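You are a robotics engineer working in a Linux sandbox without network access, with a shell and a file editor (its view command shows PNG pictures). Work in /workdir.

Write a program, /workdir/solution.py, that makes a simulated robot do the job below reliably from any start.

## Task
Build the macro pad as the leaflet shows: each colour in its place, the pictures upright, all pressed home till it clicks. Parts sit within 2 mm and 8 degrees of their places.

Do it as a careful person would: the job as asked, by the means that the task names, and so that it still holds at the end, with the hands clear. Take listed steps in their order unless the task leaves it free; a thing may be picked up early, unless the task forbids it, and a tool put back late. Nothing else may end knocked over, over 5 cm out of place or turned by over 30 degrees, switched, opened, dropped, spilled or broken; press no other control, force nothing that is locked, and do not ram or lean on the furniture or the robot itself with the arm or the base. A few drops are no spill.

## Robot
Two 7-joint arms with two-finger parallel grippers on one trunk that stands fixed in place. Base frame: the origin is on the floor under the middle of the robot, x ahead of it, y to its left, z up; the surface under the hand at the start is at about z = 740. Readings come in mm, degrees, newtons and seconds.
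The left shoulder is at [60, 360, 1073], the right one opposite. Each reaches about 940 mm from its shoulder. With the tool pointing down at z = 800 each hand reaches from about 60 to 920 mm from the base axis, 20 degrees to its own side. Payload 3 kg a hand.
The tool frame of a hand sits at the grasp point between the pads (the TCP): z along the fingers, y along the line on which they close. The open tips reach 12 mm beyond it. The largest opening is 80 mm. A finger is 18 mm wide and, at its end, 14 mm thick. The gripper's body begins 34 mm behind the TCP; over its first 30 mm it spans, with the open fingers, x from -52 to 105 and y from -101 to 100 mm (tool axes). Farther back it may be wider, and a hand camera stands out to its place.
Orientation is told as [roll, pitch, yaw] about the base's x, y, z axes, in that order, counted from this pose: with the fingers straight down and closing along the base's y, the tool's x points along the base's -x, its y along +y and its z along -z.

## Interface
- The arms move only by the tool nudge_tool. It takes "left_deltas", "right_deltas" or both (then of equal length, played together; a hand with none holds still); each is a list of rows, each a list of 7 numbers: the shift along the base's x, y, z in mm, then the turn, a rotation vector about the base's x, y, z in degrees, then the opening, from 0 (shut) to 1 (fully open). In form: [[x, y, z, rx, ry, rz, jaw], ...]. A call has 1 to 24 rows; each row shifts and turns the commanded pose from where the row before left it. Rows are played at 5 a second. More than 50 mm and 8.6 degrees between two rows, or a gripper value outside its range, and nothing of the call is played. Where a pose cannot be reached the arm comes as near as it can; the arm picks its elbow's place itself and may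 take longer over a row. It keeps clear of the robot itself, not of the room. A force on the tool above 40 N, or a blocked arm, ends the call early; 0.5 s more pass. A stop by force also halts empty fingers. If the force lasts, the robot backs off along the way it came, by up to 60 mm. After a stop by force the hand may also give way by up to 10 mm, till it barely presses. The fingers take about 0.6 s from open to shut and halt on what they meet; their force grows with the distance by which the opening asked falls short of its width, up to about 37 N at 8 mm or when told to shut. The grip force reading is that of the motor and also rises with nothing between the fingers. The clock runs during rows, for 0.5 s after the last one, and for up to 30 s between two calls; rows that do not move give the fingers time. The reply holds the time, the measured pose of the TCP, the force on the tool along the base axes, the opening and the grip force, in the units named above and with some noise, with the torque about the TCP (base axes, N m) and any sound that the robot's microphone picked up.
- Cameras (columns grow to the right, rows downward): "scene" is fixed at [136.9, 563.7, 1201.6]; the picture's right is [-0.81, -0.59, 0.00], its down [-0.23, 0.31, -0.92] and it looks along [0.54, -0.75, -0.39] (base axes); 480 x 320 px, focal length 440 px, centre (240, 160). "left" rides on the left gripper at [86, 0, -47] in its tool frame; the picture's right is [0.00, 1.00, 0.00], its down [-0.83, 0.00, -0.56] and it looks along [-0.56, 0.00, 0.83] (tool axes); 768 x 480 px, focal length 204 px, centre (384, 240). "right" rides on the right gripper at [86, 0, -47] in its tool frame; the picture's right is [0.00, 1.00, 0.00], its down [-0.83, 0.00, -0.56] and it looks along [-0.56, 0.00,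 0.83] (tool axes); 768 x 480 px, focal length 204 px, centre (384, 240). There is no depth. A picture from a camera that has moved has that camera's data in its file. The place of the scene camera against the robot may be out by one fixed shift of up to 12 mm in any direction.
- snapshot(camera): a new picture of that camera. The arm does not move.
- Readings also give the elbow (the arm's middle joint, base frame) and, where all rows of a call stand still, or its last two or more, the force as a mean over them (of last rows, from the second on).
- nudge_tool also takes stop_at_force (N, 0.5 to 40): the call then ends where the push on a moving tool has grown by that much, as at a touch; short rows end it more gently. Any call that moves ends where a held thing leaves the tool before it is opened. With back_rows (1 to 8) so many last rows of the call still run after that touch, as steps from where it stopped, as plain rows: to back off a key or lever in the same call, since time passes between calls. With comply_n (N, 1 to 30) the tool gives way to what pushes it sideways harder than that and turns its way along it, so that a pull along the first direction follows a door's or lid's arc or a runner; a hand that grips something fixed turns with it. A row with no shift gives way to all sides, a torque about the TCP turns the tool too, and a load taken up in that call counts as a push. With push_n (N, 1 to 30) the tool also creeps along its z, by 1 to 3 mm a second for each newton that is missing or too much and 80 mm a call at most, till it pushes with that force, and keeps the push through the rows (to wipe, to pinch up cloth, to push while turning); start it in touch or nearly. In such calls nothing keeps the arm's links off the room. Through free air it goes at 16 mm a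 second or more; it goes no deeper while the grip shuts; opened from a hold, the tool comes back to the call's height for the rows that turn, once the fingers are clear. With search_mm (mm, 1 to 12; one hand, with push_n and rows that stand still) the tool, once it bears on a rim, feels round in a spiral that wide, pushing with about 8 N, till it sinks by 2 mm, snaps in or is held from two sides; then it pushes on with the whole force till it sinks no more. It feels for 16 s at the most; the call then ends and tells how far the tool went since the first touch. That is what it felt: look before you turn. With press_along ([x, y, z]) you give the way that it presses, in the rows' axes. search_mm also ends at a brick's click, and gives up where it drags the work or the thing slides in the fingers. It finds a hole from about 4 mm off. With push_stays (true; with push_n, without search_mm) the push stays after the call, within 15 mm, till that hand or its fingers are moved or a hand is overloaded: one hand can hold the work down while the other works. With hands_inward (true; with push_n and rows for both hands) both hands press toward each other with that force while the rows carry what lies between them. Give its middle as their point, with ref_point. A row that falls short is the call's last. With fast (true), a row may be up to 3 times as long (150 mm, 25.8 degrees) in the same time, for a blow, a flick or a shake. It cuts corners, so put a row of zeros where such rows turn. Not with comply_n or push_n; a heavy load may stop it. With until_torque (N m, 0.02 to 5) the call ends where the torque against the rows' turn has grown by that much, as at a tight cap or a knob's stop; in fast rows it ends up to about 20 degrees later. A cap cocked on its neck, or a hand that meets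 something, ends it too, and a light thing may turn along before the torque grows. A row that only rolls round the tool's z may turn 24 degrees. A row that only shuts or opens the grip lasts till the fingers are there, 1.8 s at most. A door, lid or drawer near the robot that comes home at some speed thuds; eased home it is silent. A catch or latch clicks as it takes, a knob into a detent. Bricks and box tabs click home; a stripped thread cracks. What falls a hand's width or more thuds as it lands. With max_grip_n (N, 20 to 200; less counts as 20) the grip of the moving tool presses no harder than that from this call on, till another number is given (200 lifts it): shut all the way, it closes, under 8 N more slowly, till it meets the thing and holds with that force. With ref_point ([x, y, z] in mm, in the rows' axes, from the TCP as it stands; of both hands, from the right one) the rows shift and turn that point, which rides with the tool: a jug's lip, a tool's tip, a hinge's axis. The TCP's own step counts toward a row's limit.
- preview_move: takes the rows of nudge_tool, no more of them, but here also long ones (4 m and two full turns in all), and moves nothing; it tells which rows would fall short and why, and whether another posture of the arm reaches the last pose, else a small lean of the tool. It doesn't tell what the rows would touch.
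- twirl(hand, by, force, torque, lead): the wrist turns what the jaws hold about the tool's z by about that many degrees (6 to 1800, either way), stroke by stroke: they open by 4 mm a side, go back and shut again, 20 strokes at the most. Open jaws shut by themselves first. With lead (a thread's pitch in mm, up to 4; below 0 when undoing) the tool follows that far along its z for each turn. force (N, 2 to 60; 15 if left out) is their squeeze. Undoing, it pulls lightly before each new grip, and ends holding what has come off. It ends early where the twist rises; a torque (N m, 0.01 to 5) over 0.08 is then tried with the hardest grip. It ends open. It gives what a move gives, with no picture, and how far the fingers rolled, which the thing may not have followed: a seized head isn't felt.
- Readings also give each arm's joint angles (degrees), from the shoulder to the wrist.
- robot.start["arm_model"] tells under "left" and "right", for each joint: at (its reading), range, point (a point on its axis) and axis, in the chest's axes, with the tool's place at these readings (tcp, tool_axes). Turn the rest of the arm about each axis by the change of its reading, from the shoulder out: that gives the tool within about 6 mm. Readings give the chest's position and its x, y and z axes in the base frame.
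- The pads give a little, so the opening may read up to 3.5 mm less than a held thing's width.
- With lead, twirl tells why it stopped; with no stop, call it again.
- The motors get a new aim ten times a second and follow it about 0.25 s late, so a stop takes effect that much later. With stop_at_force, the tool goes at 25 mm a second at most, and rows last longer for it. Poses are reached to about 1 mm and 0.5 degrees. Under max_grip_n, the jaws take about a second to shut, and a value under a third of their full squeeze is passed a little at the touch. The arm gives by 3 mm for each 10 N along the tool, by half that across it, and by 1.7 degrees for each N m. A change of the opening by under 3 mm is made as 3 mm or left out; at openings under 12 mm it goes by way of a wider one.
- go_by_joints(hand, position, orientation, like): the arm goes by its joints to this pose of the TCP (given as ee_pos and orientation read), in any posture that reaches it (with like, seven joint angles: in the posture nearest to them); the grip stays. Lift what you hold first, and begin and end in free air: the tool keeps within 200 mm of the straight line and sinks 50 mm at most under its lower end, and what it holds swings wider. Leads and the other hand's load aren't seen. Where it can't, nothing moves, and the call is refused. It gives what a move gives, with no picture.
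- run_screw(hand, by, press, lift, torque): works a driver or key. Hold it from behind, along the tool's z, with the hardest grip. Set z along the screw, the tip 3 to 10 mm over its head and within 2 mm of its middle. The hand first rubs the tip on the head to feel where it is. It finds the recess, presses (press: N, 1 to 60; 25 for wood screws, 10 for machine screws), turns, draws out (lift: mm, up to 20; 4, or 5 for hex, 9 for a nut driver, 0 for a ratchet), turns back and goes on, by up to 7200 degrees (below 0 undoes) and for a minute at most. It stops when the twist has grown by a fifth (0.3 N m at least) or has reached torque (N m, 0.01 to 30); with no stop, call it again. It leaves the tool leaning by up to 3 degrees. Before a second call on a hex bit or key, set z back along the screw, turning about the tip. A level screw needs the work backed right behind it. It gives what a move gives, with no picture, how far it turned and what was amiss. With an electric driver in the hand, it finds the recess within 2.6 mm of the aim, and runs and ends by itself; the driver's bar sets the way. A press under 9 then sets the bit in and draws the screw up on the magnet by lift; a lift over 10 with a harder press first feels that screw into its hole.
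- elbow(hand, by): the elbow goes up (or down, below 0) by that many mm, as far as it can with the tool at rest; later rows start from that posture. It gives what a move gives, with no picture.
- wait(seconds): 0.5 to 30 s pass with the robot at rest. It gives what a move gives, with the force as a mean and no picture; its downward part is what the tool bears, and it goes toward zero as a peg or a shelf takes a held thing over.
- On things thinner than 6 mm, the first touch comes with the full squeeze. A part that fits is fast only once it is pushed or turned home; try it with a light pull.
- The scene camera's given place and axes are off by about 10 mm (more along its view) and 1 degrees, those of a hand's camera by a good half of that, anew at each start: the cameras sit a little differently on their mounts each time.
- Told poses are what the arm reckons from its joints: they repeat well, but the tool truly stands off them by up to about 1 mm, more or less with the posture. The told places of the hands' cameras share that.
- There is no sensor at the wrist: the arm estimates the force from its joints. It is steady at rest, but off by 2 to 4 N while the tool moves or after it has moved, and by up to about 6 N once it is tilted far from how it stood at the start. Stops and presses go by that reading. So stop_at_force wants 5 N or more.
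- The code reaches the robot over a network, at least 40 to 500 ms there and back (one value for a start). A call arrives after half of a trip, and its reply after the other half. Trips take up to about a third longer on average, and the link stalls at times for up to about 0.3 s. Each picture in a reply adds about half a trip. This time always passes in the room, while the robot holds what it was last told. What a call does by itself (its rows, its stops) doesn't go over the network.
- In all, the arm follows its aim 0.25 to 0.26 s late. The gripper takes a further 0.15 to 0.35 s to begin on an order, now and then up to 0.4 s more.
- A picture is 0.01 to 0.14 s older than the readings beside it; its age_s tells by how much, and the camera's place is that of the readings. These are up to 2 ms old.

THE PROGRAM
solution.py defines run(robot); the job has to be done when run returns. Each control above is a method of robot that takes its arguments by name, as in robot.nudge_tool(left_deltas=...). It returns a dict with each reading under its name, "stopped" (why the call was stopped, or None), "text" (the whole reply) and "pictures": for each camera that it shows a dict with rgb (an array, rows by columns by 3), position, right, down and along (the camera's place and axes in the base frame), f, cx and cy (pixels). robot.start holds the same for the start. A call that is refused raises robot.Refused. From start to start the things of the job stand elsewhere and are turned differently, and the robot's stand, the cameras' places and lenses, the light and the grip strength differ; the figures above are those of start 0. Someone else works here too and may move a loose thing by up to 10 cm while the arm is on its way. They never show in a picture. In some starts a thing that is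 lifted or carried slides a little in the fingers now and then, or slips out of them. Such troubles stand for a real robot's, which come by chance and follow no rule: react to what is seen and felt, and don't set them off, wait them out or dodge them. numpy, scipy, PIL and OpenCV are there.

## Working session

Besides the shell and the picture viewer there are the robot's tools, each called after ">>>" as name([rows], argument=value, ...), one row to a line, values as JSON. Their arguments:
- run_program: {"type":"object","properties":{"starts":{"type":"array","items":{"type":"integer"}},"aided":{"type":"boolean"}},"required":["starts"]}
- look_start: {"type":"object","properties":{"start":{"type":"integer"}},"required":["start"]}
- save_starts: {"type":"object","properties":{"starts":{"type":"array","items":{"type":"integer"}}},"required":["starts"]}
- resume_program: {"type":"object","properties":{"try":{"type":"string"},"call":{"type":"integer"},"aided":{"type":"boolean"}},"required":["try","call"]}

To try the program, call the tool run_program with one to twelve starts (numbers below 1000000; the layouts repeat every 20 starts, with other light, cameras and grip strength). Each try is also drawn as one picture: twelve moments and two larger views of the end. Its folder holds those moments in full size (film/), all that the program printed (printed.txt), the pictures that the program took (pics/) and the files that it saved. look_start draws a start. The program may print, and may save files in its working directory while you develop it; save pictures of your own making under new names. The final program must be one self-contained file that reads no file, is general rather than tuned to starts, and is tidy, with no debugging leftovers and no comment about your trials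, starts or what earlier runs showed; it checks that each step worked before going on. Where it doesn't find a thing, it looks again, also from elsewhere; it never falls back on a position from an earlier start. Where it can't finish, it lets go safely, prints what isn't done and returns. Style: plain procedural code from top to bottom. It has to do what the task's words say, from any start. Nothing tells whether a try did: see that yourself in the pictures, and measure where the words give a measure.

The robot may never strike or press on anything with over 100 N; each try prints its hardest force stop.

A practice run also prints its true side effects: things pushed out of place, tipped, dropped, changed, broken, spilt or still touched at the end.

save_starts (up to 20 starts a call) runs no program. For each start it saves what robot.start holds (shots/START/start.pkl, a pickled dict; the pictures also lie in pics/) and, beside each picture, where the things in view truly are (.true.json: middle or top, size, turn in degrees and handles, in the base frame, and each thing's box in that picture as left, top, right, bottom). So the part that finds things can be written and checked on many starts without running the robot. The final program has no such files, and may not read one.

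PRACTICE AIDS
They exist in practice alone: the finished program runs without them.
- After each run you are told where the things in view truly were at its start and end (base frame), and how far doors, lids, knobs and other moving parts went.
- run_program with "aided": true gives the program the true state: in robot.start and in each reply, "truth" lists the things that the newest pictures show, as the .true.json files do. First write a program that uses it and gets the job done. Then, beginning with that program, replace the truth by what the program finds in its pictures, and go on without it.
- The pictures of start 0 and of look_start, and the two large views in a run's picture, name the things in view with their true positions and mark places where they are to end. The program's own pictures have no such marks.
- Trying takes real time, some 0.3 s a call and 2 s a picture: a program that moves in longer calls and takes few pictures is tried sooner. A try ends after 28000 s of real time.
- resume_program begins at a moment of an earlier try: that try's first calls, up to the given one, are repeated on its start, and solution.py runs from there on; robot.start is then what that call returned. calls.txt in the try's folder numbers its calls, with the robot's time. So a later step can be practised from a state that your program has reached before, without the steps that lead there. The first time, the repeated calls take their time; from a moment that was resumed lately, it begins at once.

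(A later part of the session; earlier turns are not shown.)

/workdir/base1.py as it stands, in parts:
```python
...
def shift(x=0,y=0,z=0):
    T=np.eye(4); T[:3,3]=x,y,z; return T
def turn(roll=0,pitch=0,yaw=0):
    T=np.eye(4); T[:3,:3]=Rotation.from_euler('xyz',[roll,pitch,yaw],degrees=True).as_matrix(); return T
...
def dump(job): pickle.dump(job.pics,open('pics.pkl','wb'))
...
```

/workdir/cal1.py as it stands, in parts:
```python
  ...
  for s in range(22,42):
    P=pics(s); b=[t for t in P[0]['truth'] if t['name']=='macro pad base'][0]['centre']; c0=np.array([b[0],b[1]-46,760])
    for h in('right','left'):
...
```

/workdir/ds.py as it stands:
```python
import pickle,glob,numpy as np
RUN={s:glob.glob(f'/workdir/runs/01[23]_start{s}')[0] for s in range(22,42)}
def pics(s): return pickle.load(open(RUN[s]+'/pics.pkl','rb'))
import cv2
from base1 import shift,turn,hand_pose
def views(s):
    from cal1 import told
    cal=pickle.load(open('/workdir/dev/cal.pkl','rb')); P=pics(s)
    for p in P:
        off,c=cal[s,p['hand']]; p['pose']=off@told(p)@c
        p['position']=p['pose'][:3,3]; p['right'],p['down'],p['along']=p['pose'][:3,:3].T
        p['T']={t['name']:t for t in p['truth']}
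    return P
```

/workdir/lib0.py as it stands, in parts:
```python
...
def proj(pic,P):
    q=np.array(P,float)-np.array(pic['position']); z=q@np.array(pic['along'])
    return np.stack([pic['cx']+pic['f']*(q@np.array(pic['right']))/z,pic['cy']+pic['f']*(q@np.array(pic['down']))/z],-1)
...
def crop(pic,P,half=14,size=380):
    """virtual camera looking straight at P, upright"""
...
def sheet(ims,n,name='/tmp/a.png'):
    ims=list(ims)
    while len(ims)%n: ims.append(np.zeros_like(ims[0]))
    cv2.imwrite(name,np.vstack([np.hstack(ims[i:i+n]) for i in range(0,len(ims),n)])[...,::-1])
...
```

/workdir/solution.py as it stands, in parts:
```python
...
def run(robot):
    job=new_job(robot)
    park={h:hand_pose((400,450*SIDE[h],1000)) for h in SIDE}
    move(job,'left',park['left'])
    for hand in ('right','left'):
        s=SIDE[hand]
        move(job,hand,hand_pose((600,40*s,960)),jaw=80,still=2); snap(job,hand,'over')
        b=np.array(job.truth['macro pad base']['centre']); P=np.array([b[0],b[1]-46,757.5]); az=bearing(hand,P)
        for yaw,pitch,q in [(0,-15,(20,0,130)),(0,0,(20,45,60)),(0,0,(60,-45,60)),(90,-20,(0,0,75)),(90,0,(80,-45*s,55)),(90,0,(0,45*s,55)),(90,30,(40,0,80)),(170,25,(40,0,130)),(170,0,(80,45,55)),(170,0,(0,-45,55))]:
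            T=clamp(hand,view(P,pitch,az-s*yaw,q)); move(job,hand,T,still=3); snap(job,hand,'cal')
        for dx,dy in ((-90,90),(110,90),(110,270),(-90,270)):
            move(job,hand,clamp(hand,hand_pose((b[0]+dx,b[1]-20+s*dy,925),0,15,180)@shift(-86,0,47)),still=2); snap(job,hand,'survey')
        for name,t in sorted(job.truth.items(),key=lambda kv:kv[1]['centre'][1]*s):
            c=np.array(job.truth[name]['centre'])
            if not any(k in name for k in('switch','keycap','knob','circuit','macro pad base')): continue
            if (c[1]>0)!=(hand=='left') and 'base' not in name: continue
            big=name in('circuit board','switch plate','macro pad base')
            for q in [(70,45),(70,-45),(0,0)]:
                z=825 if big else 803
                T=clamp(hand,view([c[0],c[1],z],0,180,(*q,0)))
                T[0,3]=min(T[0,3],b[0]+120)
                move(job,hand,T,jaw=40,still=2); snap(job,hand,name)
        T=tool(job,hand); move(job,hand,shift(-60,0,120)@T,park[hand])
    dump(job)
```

View /tmp/a.png

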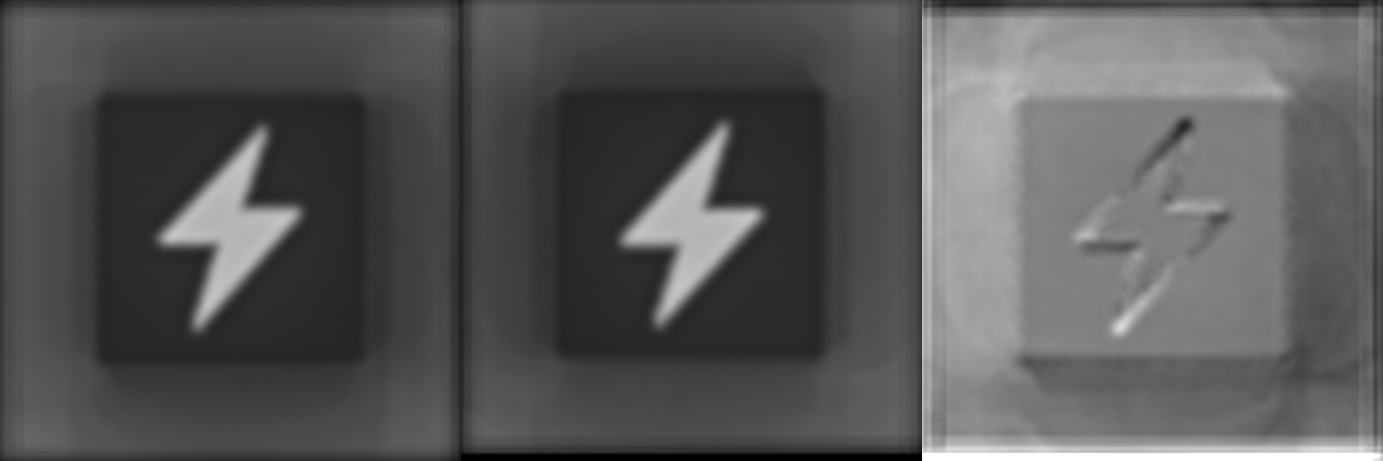

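```bash
cd /workdir; cat >> ds.py <<'E'
def face(p,T,hx,hy,s):
    from lib0 import proj
    gx=(np.arange(int(2*hx*s))+.5)/s-hx; gy=hy-(np.arange(int(2*hy*s))+.5)/s
    Q=T[:3,3]+gx[None,:,None]*T[:3,0]+gy[:,None,None]*T[:3,1]
    uv=(proj(p,Q)-.5).astype(np.float32); im=cv2.remap(p['rgb'],uv,None,cv2.INTER_CUBIC).astype(np.float32)
    ok=(uv[...,0]>2)&(uv[...,0]<765)&(uv[...,1]>2)&(uv[...,1]<300)&((Q-p['position'])@p['along']>10)
    return im,ok
E
python3 - <<'E'
from ds import *
from lib0 import sheet
acc={}
def add(k,im,ok):
    a=acc.setdefault(k,[0,0]); a[0]=a[0]+im*ok[...,None]; a[1]=a[1]+ok[...,None]
for s in range(22,42):
    P=views(s); b=P[0]['T']['macro pad base']['centre']
    for p in P:
        for n,o,zs in (('macro pad base',(0,0),(760,765)),('circuit board',(-27,195),(763.6,)),('switch plate',(71,195),(761.5,762.2,763))):
            if p['tag']==n:
                for z in zs: add((n,z),*face(p,shift(b[0]+o[0],b[1]+o[1],z)@turn(yaw=-90),85,42,5))
        if p['tag']=='survey': add(('mat',748),*face(p,shift(b[0]+25,b[1],748)@turn(yaw=-90),340,150,2.5))
ims=[]
for k,a in acc.items():
    im=np.clip(a[0]/np.maximum(a[1],1)*1.3,0,255).astype(np.uint8)
    if k[0]=='mat': mat=im; continue
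    cv2.putText(im,str(k),(5,15),0,.5,(255,0,0)); ims.append(im)
cv2.imwrite('/tmp/a.png',np.vstack([np.hstack(ims[i:i+2]) for i in (0,2,4)]+[mat])[...,::-1])
pickle.dump(acc,open('dev/flat.pkl','wb'))
E
```

```text
(no output)
```

View /tmp/a.png

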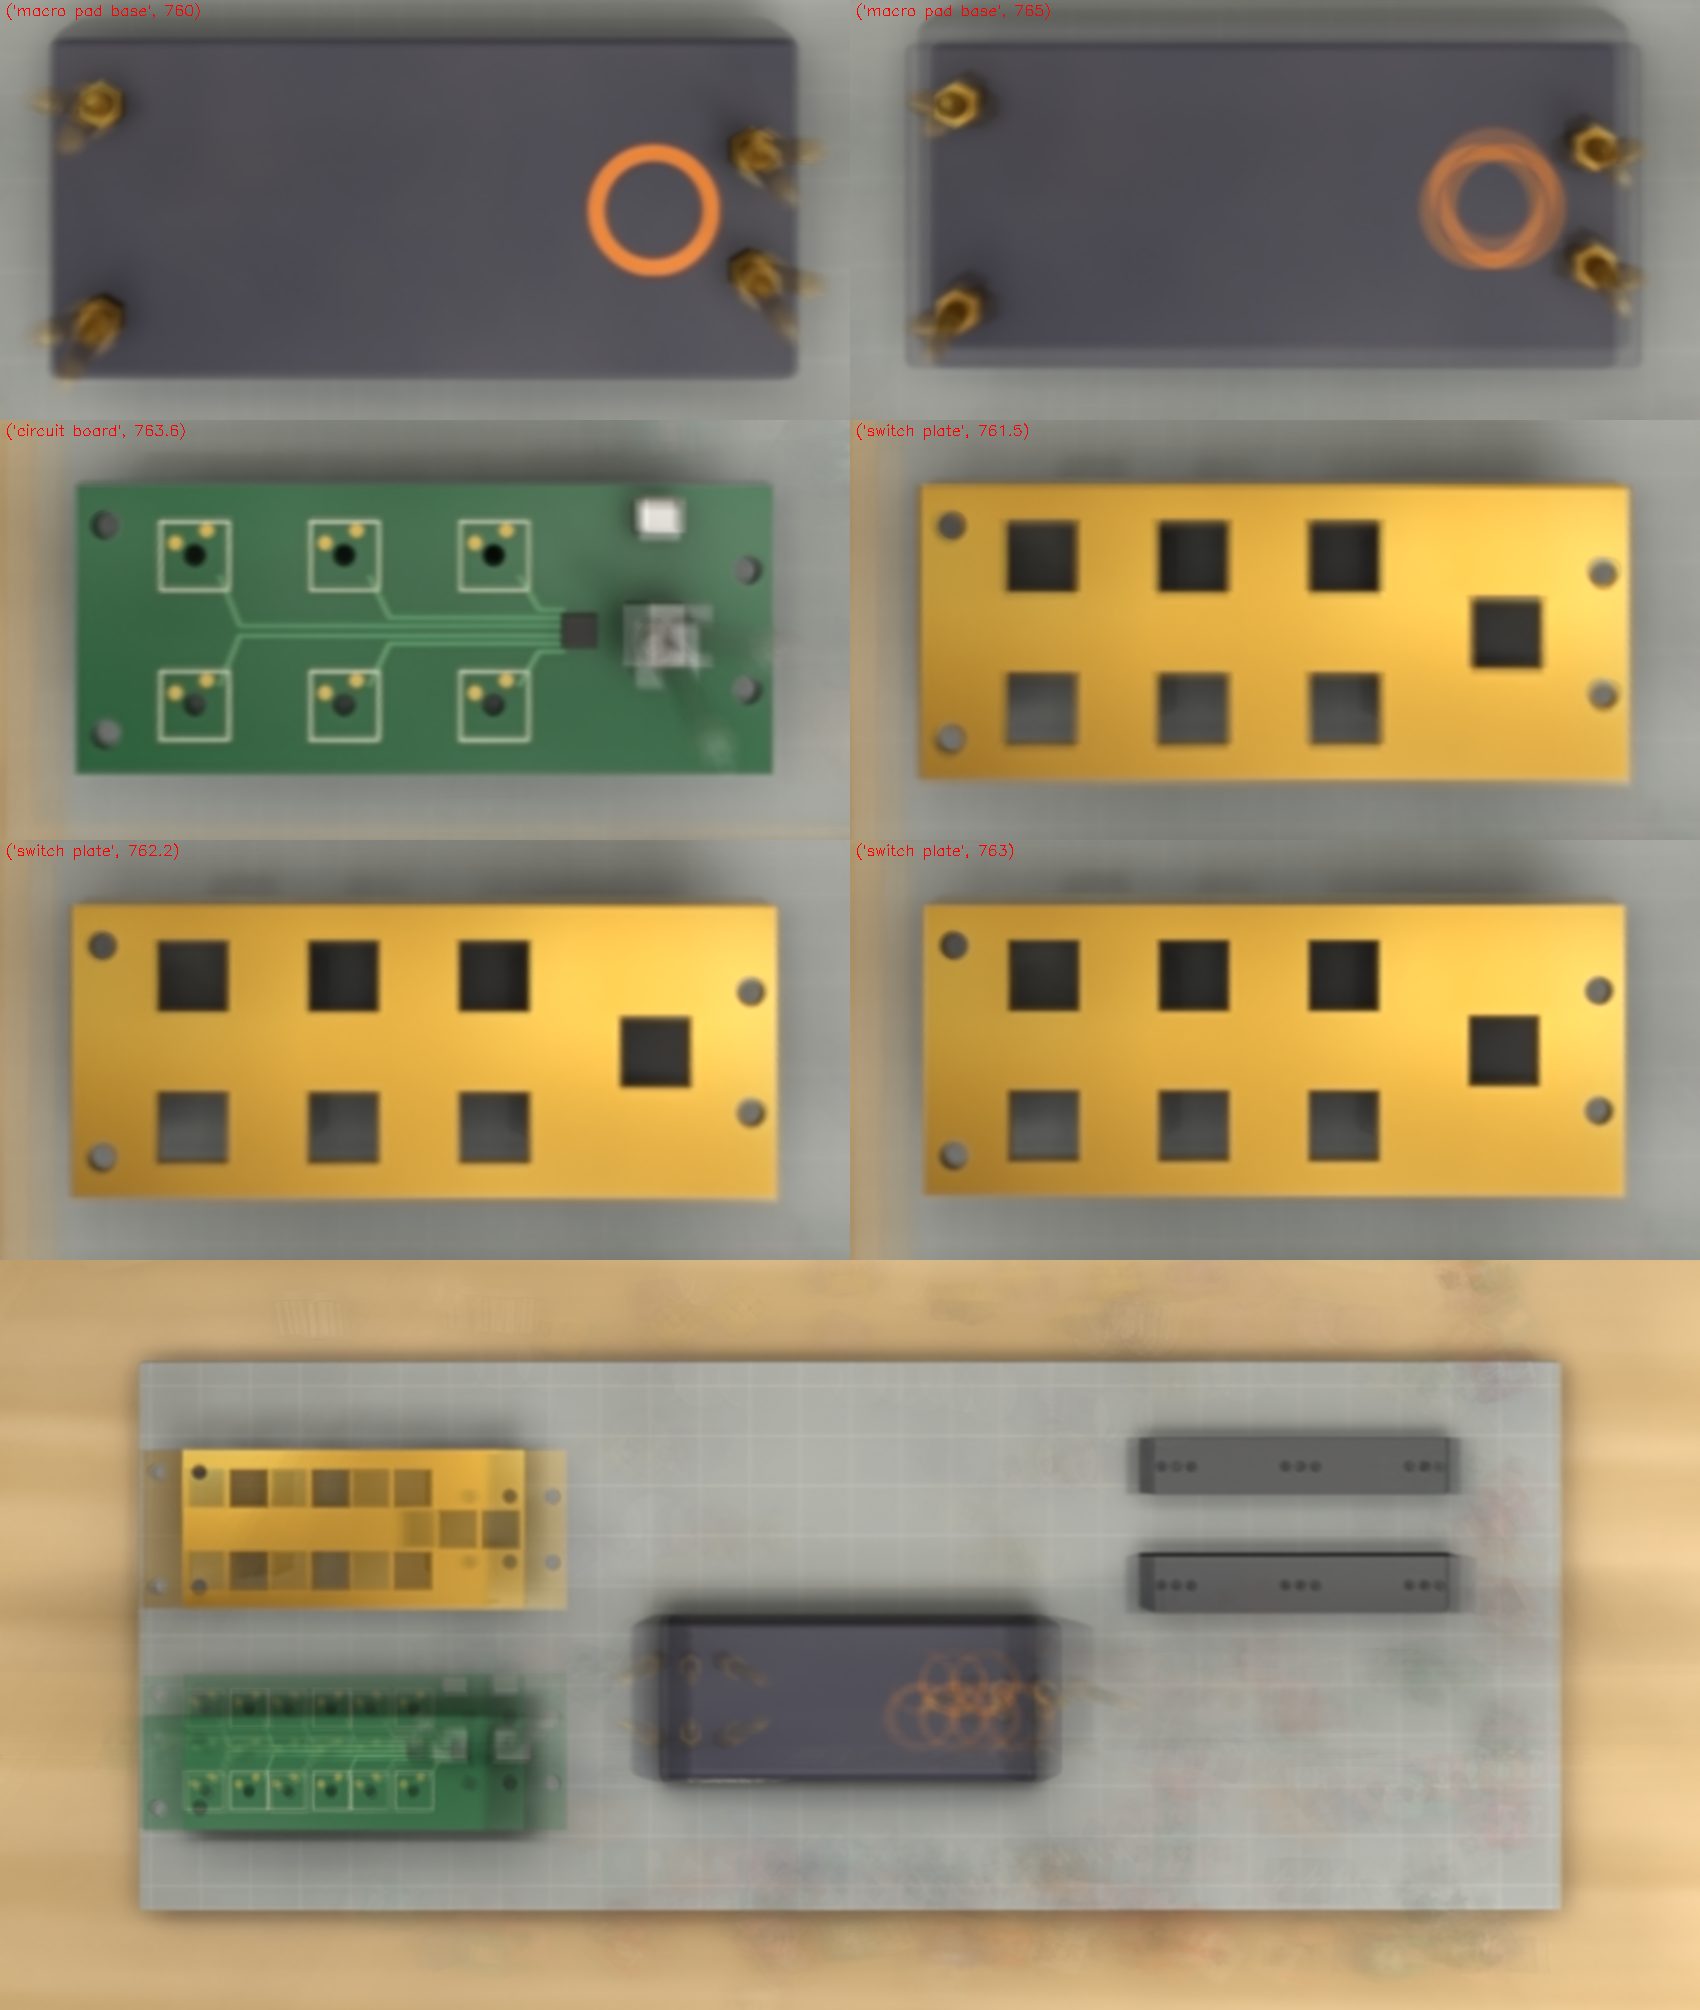

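```bash
cd /workdir; python3 - <<'E'
from ds import *
from lib0 import *
ims=[]
small=lambda n: any(k in n for k in('switch','keycap','knob')) and 'plate' not in n
keep=[]
for s in range(22,42):
    P=views(s); G={}
    for p in P:
        if small(p['tag']): G.setdefault(p['tag'],[]).append(p)
    for n,V in G.items():
        t=V[-1]['T'].get(n)
        if t and (t['tilt']>45) and all(v['T'].get(n,{}).get('centre')==t['centre'] for v in V):
            for v in V[:3]:
                im=np.clip(crop(v,t['centre'],16,200)*1.4,0,255).astype(np.uint8); cv2.putText(im,f"{s} {t['tilt']}",(2,12),0,.45,(255,255,255)); ims.append(im)
print(len(ims)); sheet(ims,9)
E
```

```text
57
```

View /tmp/a.png

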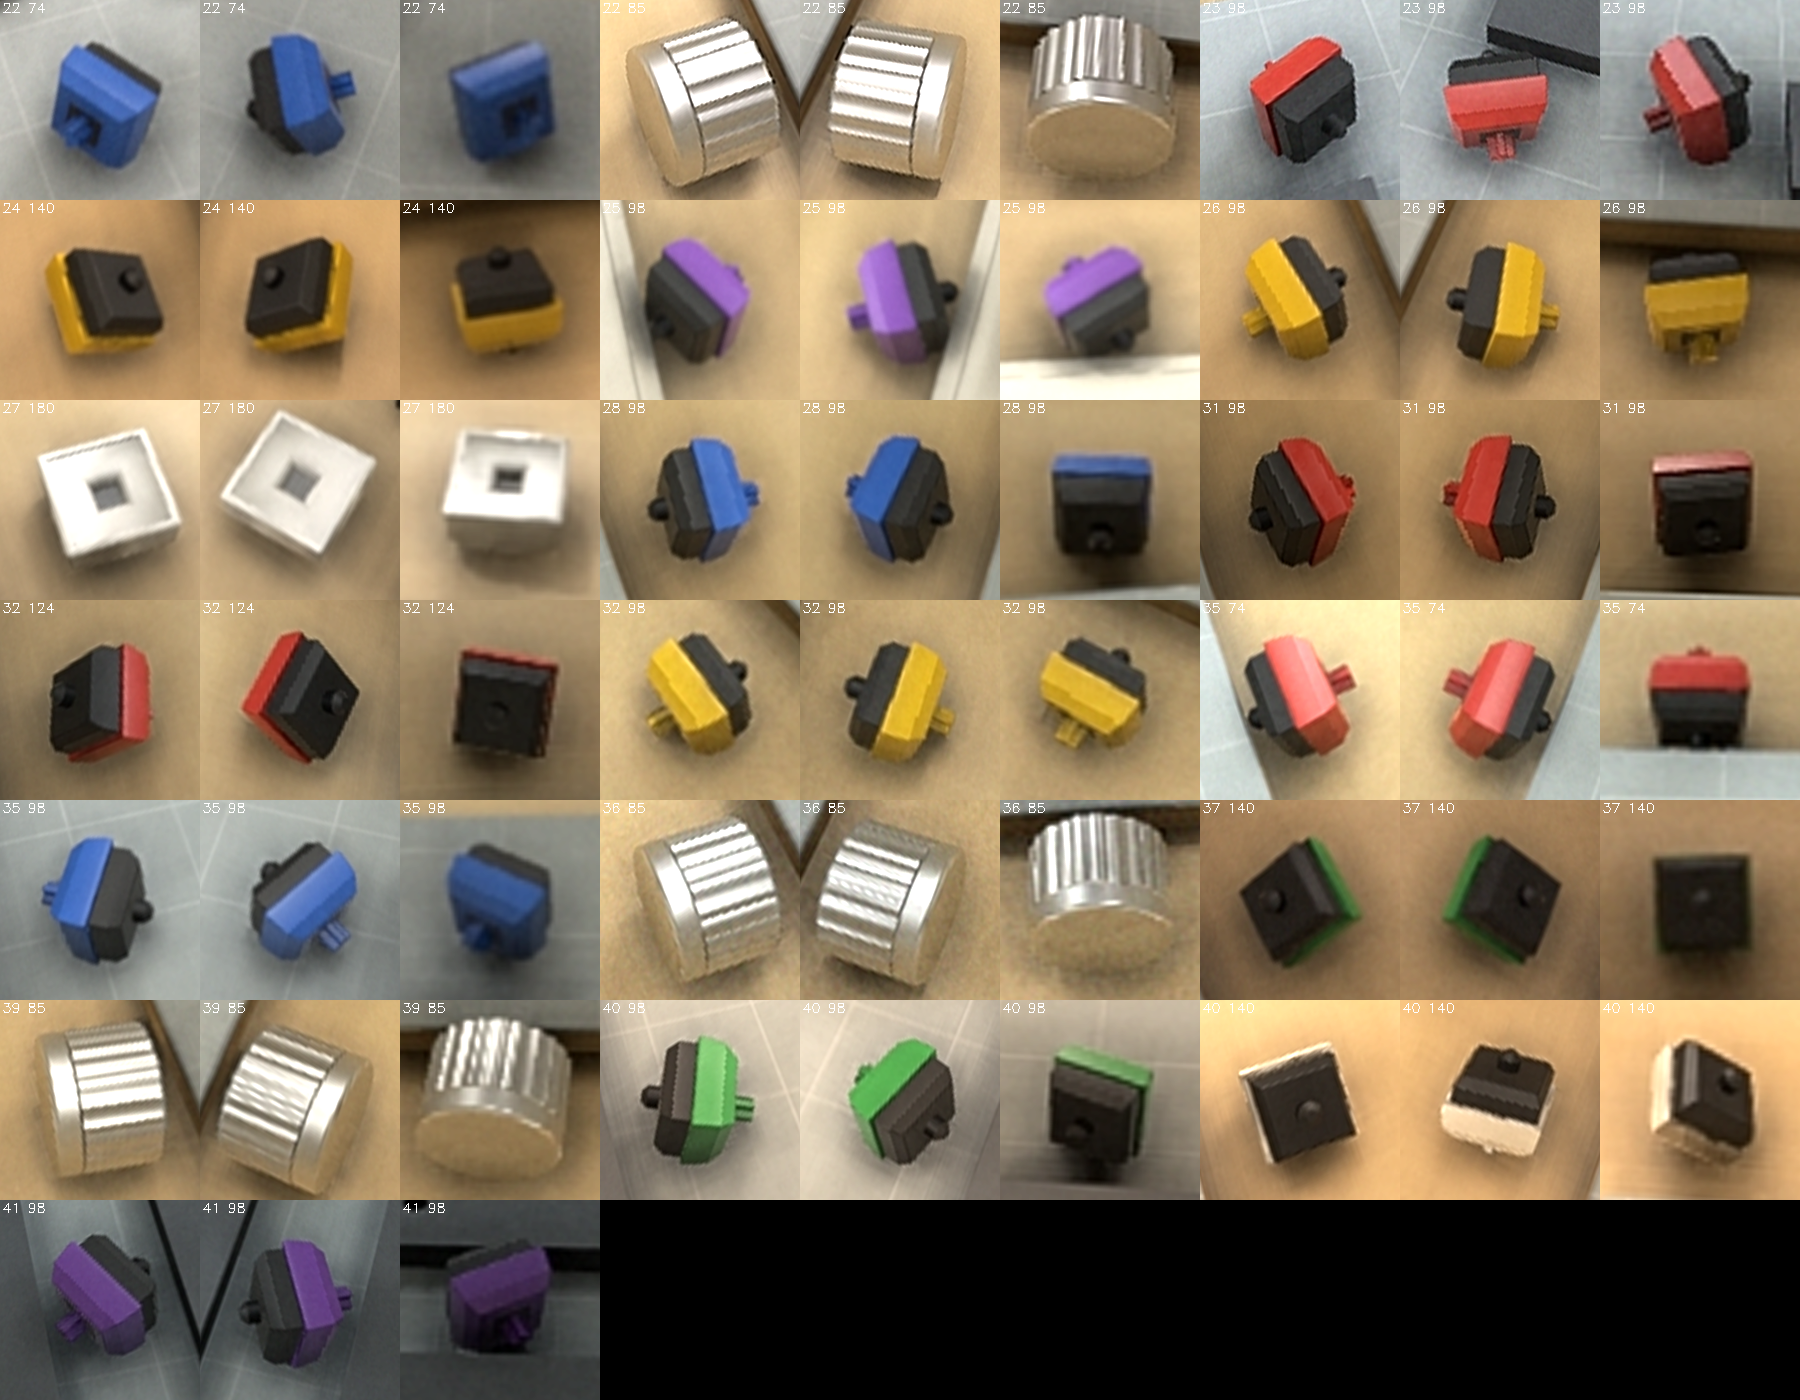

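```bash
cd /workdir; python3 - <<'E'
from ds import *
from lib0 import *
np.set_printoptions(precision=2,suppress=True,linewidth=170)
def samp(p,Q):
    uv=(proj(p,Q)-.5); ok=(uv[:,0]>2)&(uv[:,0]<765)&(uv[:,1]>2)&(uv[:,1]<290)
    if not ok.any(): return np.zeros((0,3))
    return cv2.remap(p['rgb'],uv[ok][None].astype(np.float32),None,cv2.INTER_LINEAR)[0].astype(float)
def ap(T,Q): return np.array(Q,float)@T[:3,:3].T+T[:3,3]
acc={};W={}
sq=lambda r,z:[(r*a,r*b,z) for a,b in((1,1),(1,-1),(-1,1),(-1,-1))]
for s in range(22,42):
    P=views(s); b=P[0]['T']['macro pad base']['centre']; B=shift(b[0],b[1],760)@turn(yaw=-90)
    for h in('left','right'):
        Q=ap(B,[(x,y,-12) for x in range(-70,71,10) for y in(-55,55,70)])
        W[s,h]=np.median(np.vstack([samp(p,Q) for p in P if p['hand']==h and p['tag']=='cal']),0)
    for p in P:
        w=W[s,p['hand']]; t=p['T'].get(p['tag'])
        def add(k,Q):
            v=samp(p,Q)
            if len(v): acc.setdefault(k,[]).append(np.median(v,0)/w)
        if p['tag']=='survey':
            add('mat',ap(B,[(x,y,-12) for x in range(-70,71,10) for y in(-55,55,70)])); add('wood',ap(B,[(x,-120,-20) for x in range(-200,201,10)]))
            add('strip',ap(B,[(x,47,-5) for x in range(150,230,10)]))
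        if not t or t['tilt']: continue
        T=shift(*t['centre'][:2],t['foot_top_z'][1])@turn(yaw=t['yaw'])
        n=p['tag']
        if 'keycap' in n:
            add(n,ap(T,sq(5.3,0)))
            add('ink '+n.split()[1],ap(T,[(0,0,0),(0,.5,0)]))
        elif n=='switch plate': add(n,ap(T,[(x,0,0) for x in range(-60,30,10)]))
        elif 'switch' in n: add(n,ap(T,[(a,c,-3.5) for a,c in((4.7,0),(-4.7,0),(0,4.7),(0,-4.7))]))
        elif 'knob' in n: add(n,ap(T,sq(4,0)))
        elif 'base' in n: add(n,ap(B,sq(20,0))); add('ring',ap(B,[(46+11.6*np.cos(a),11.6*np.sin(a),0) for a in range(6)]))
        elif 'circuit' in n: add(n,ap(T,[(x,y,-24.4) for x in(-31,-1,-60) for y in(-15,15)]))
Wm=np.array(list(W.values())); print('white',Wm.min(0),Wm.max(0))
for k,v in acc.items():
    v=np.array(v); L=np.log(v+.06); f=np.c_[L[:,0]-L[:,1],L[:,2]-L[:,1],L.mean(1)]
    print('%-22s'%k,np.median(v,0),'lo',np.percentile(f,2,0)-np.median(f,0),'hi',np.percentile(f,98,0)-np.median(f,0))
pickle.dump(W,open('dev/white.pkl','wb'))
E
```

```text
white [96. 95. 88.] [157. 146. 142.]
mat                    [1.07 1.07 1.08] lo [-0.01 -0.01 -0.15] hi [0.01 0.02 0.18]
wood                   [1.34 1.13 0.86] lo [-0.01 -0.03 -0.14] hi [0.03 0.03 0.15]
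strip                  [0.59 0.59 0.61] lo [-0.02 -0.02 -0.13] hi [0.01 0.02 0.16]
yellow switch          [1.3  1.05 0.41] lo [-0.03 -0.38 -0.4 ] hi [0.04 0.2  0.19]
pink heart keycap      [1.32 0.76 0.89] lo [-0.06 -0.06 -0.25] hi [0.04 0.03 0.22]
ink heart              [0.37 0.36 0.37] lo [-0.03 -0.04 -0.19] hi [0.04 0.03 0.21]
macro pad base         [0.5  0.49 0.57] lo [-0.03 -0.03 -0.24] hi [0.02 0.03 0.15]
ring                   [1.48 0.85 0.39] lo [-0.08 -0.21 -0.19] hi [0.04 0.29 0.19]
white switch           [1.26 1.2  1.14] lo [-0.02 -0.05 -0.23] hi [0.04 0.02 0.23]
orange play keycap     [1.36 0.72 0.31] lo [-0.12 -0.12 -0.22] hi [0.03 0.34 0.19]
ink play               [1.52 1.45 1.39] lo [-0.02 -0.03 -0.17] hi [0.05 0.02 0.12]
red switch             [1.1  0.44 0.4 ] lo [-0.16 -0.06 -0.27] hi [0.14 0.03 0.17]
purple switch          [0.77 0.54 0.95] lo [-0.08 -0.13 -0.4 ] hi [0.14 0.16 0.2 ]
black flash keycap     [0.35 0.33 0.33] lo [-0.04 -0.05 -0.14] hi [0.05 0.03 0.16]
ink flash              [1.5  1.43 1.37] lo [-0.02 -0.02 -0.24] hi [0.01 0.01 0.14]
white bell keycap      [1.38 1.31 1.23] lo [-0.01 -0.03 -0.22] hi [0.02 0.02 0.18]
ink bell               [0.39 0.38 0.39] lo [-0.02 -0.03 -0.19] hi [0.02 0.02 0.16]
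green switch           [0.48 0.83 0.51] lo [-0.08 -0.08 -0.26] hi [0.15 0.13 0.27]
red microphone keycap  [1.13 0.41 0.35] lo [-0.26 -0.06 -0.14] hi [0.08 0.06 0.13]
ink microphone         [1.5  1.42 1.34] lo [-0.02 -0.02 -0.16] hi [0.04 0.02 0.15]
teal camera keycap     [0.35 0.85 0.82] lo [-0.09 -0.04 -0.22] hi [0.32 0.02 0.14]
ink camera             [1.48 1.42 1.36] lo [-0.02 -0.02 -0.16] hi [0.01 0.02 0.17]
circuit board          [0.37 0.67 0.47] lo [-0.19 -0.09 -0.25] hi [0.15 0.09 0.23]
switch plate           [1.39 1.06 0.41] lo [-0.07 -0.08 -0.46] hi [0.04 0.08 0.39]
volume knob            [1.44 1.42 1.44] lo [-0.02 -0.02 -0.48] hi [0.02 0.03 0.19]
blue switch            [0.42 0.56 0.95] lo [-0.11 -0.1  -0.3 ] hi [0.07 0.06 0.25]
```

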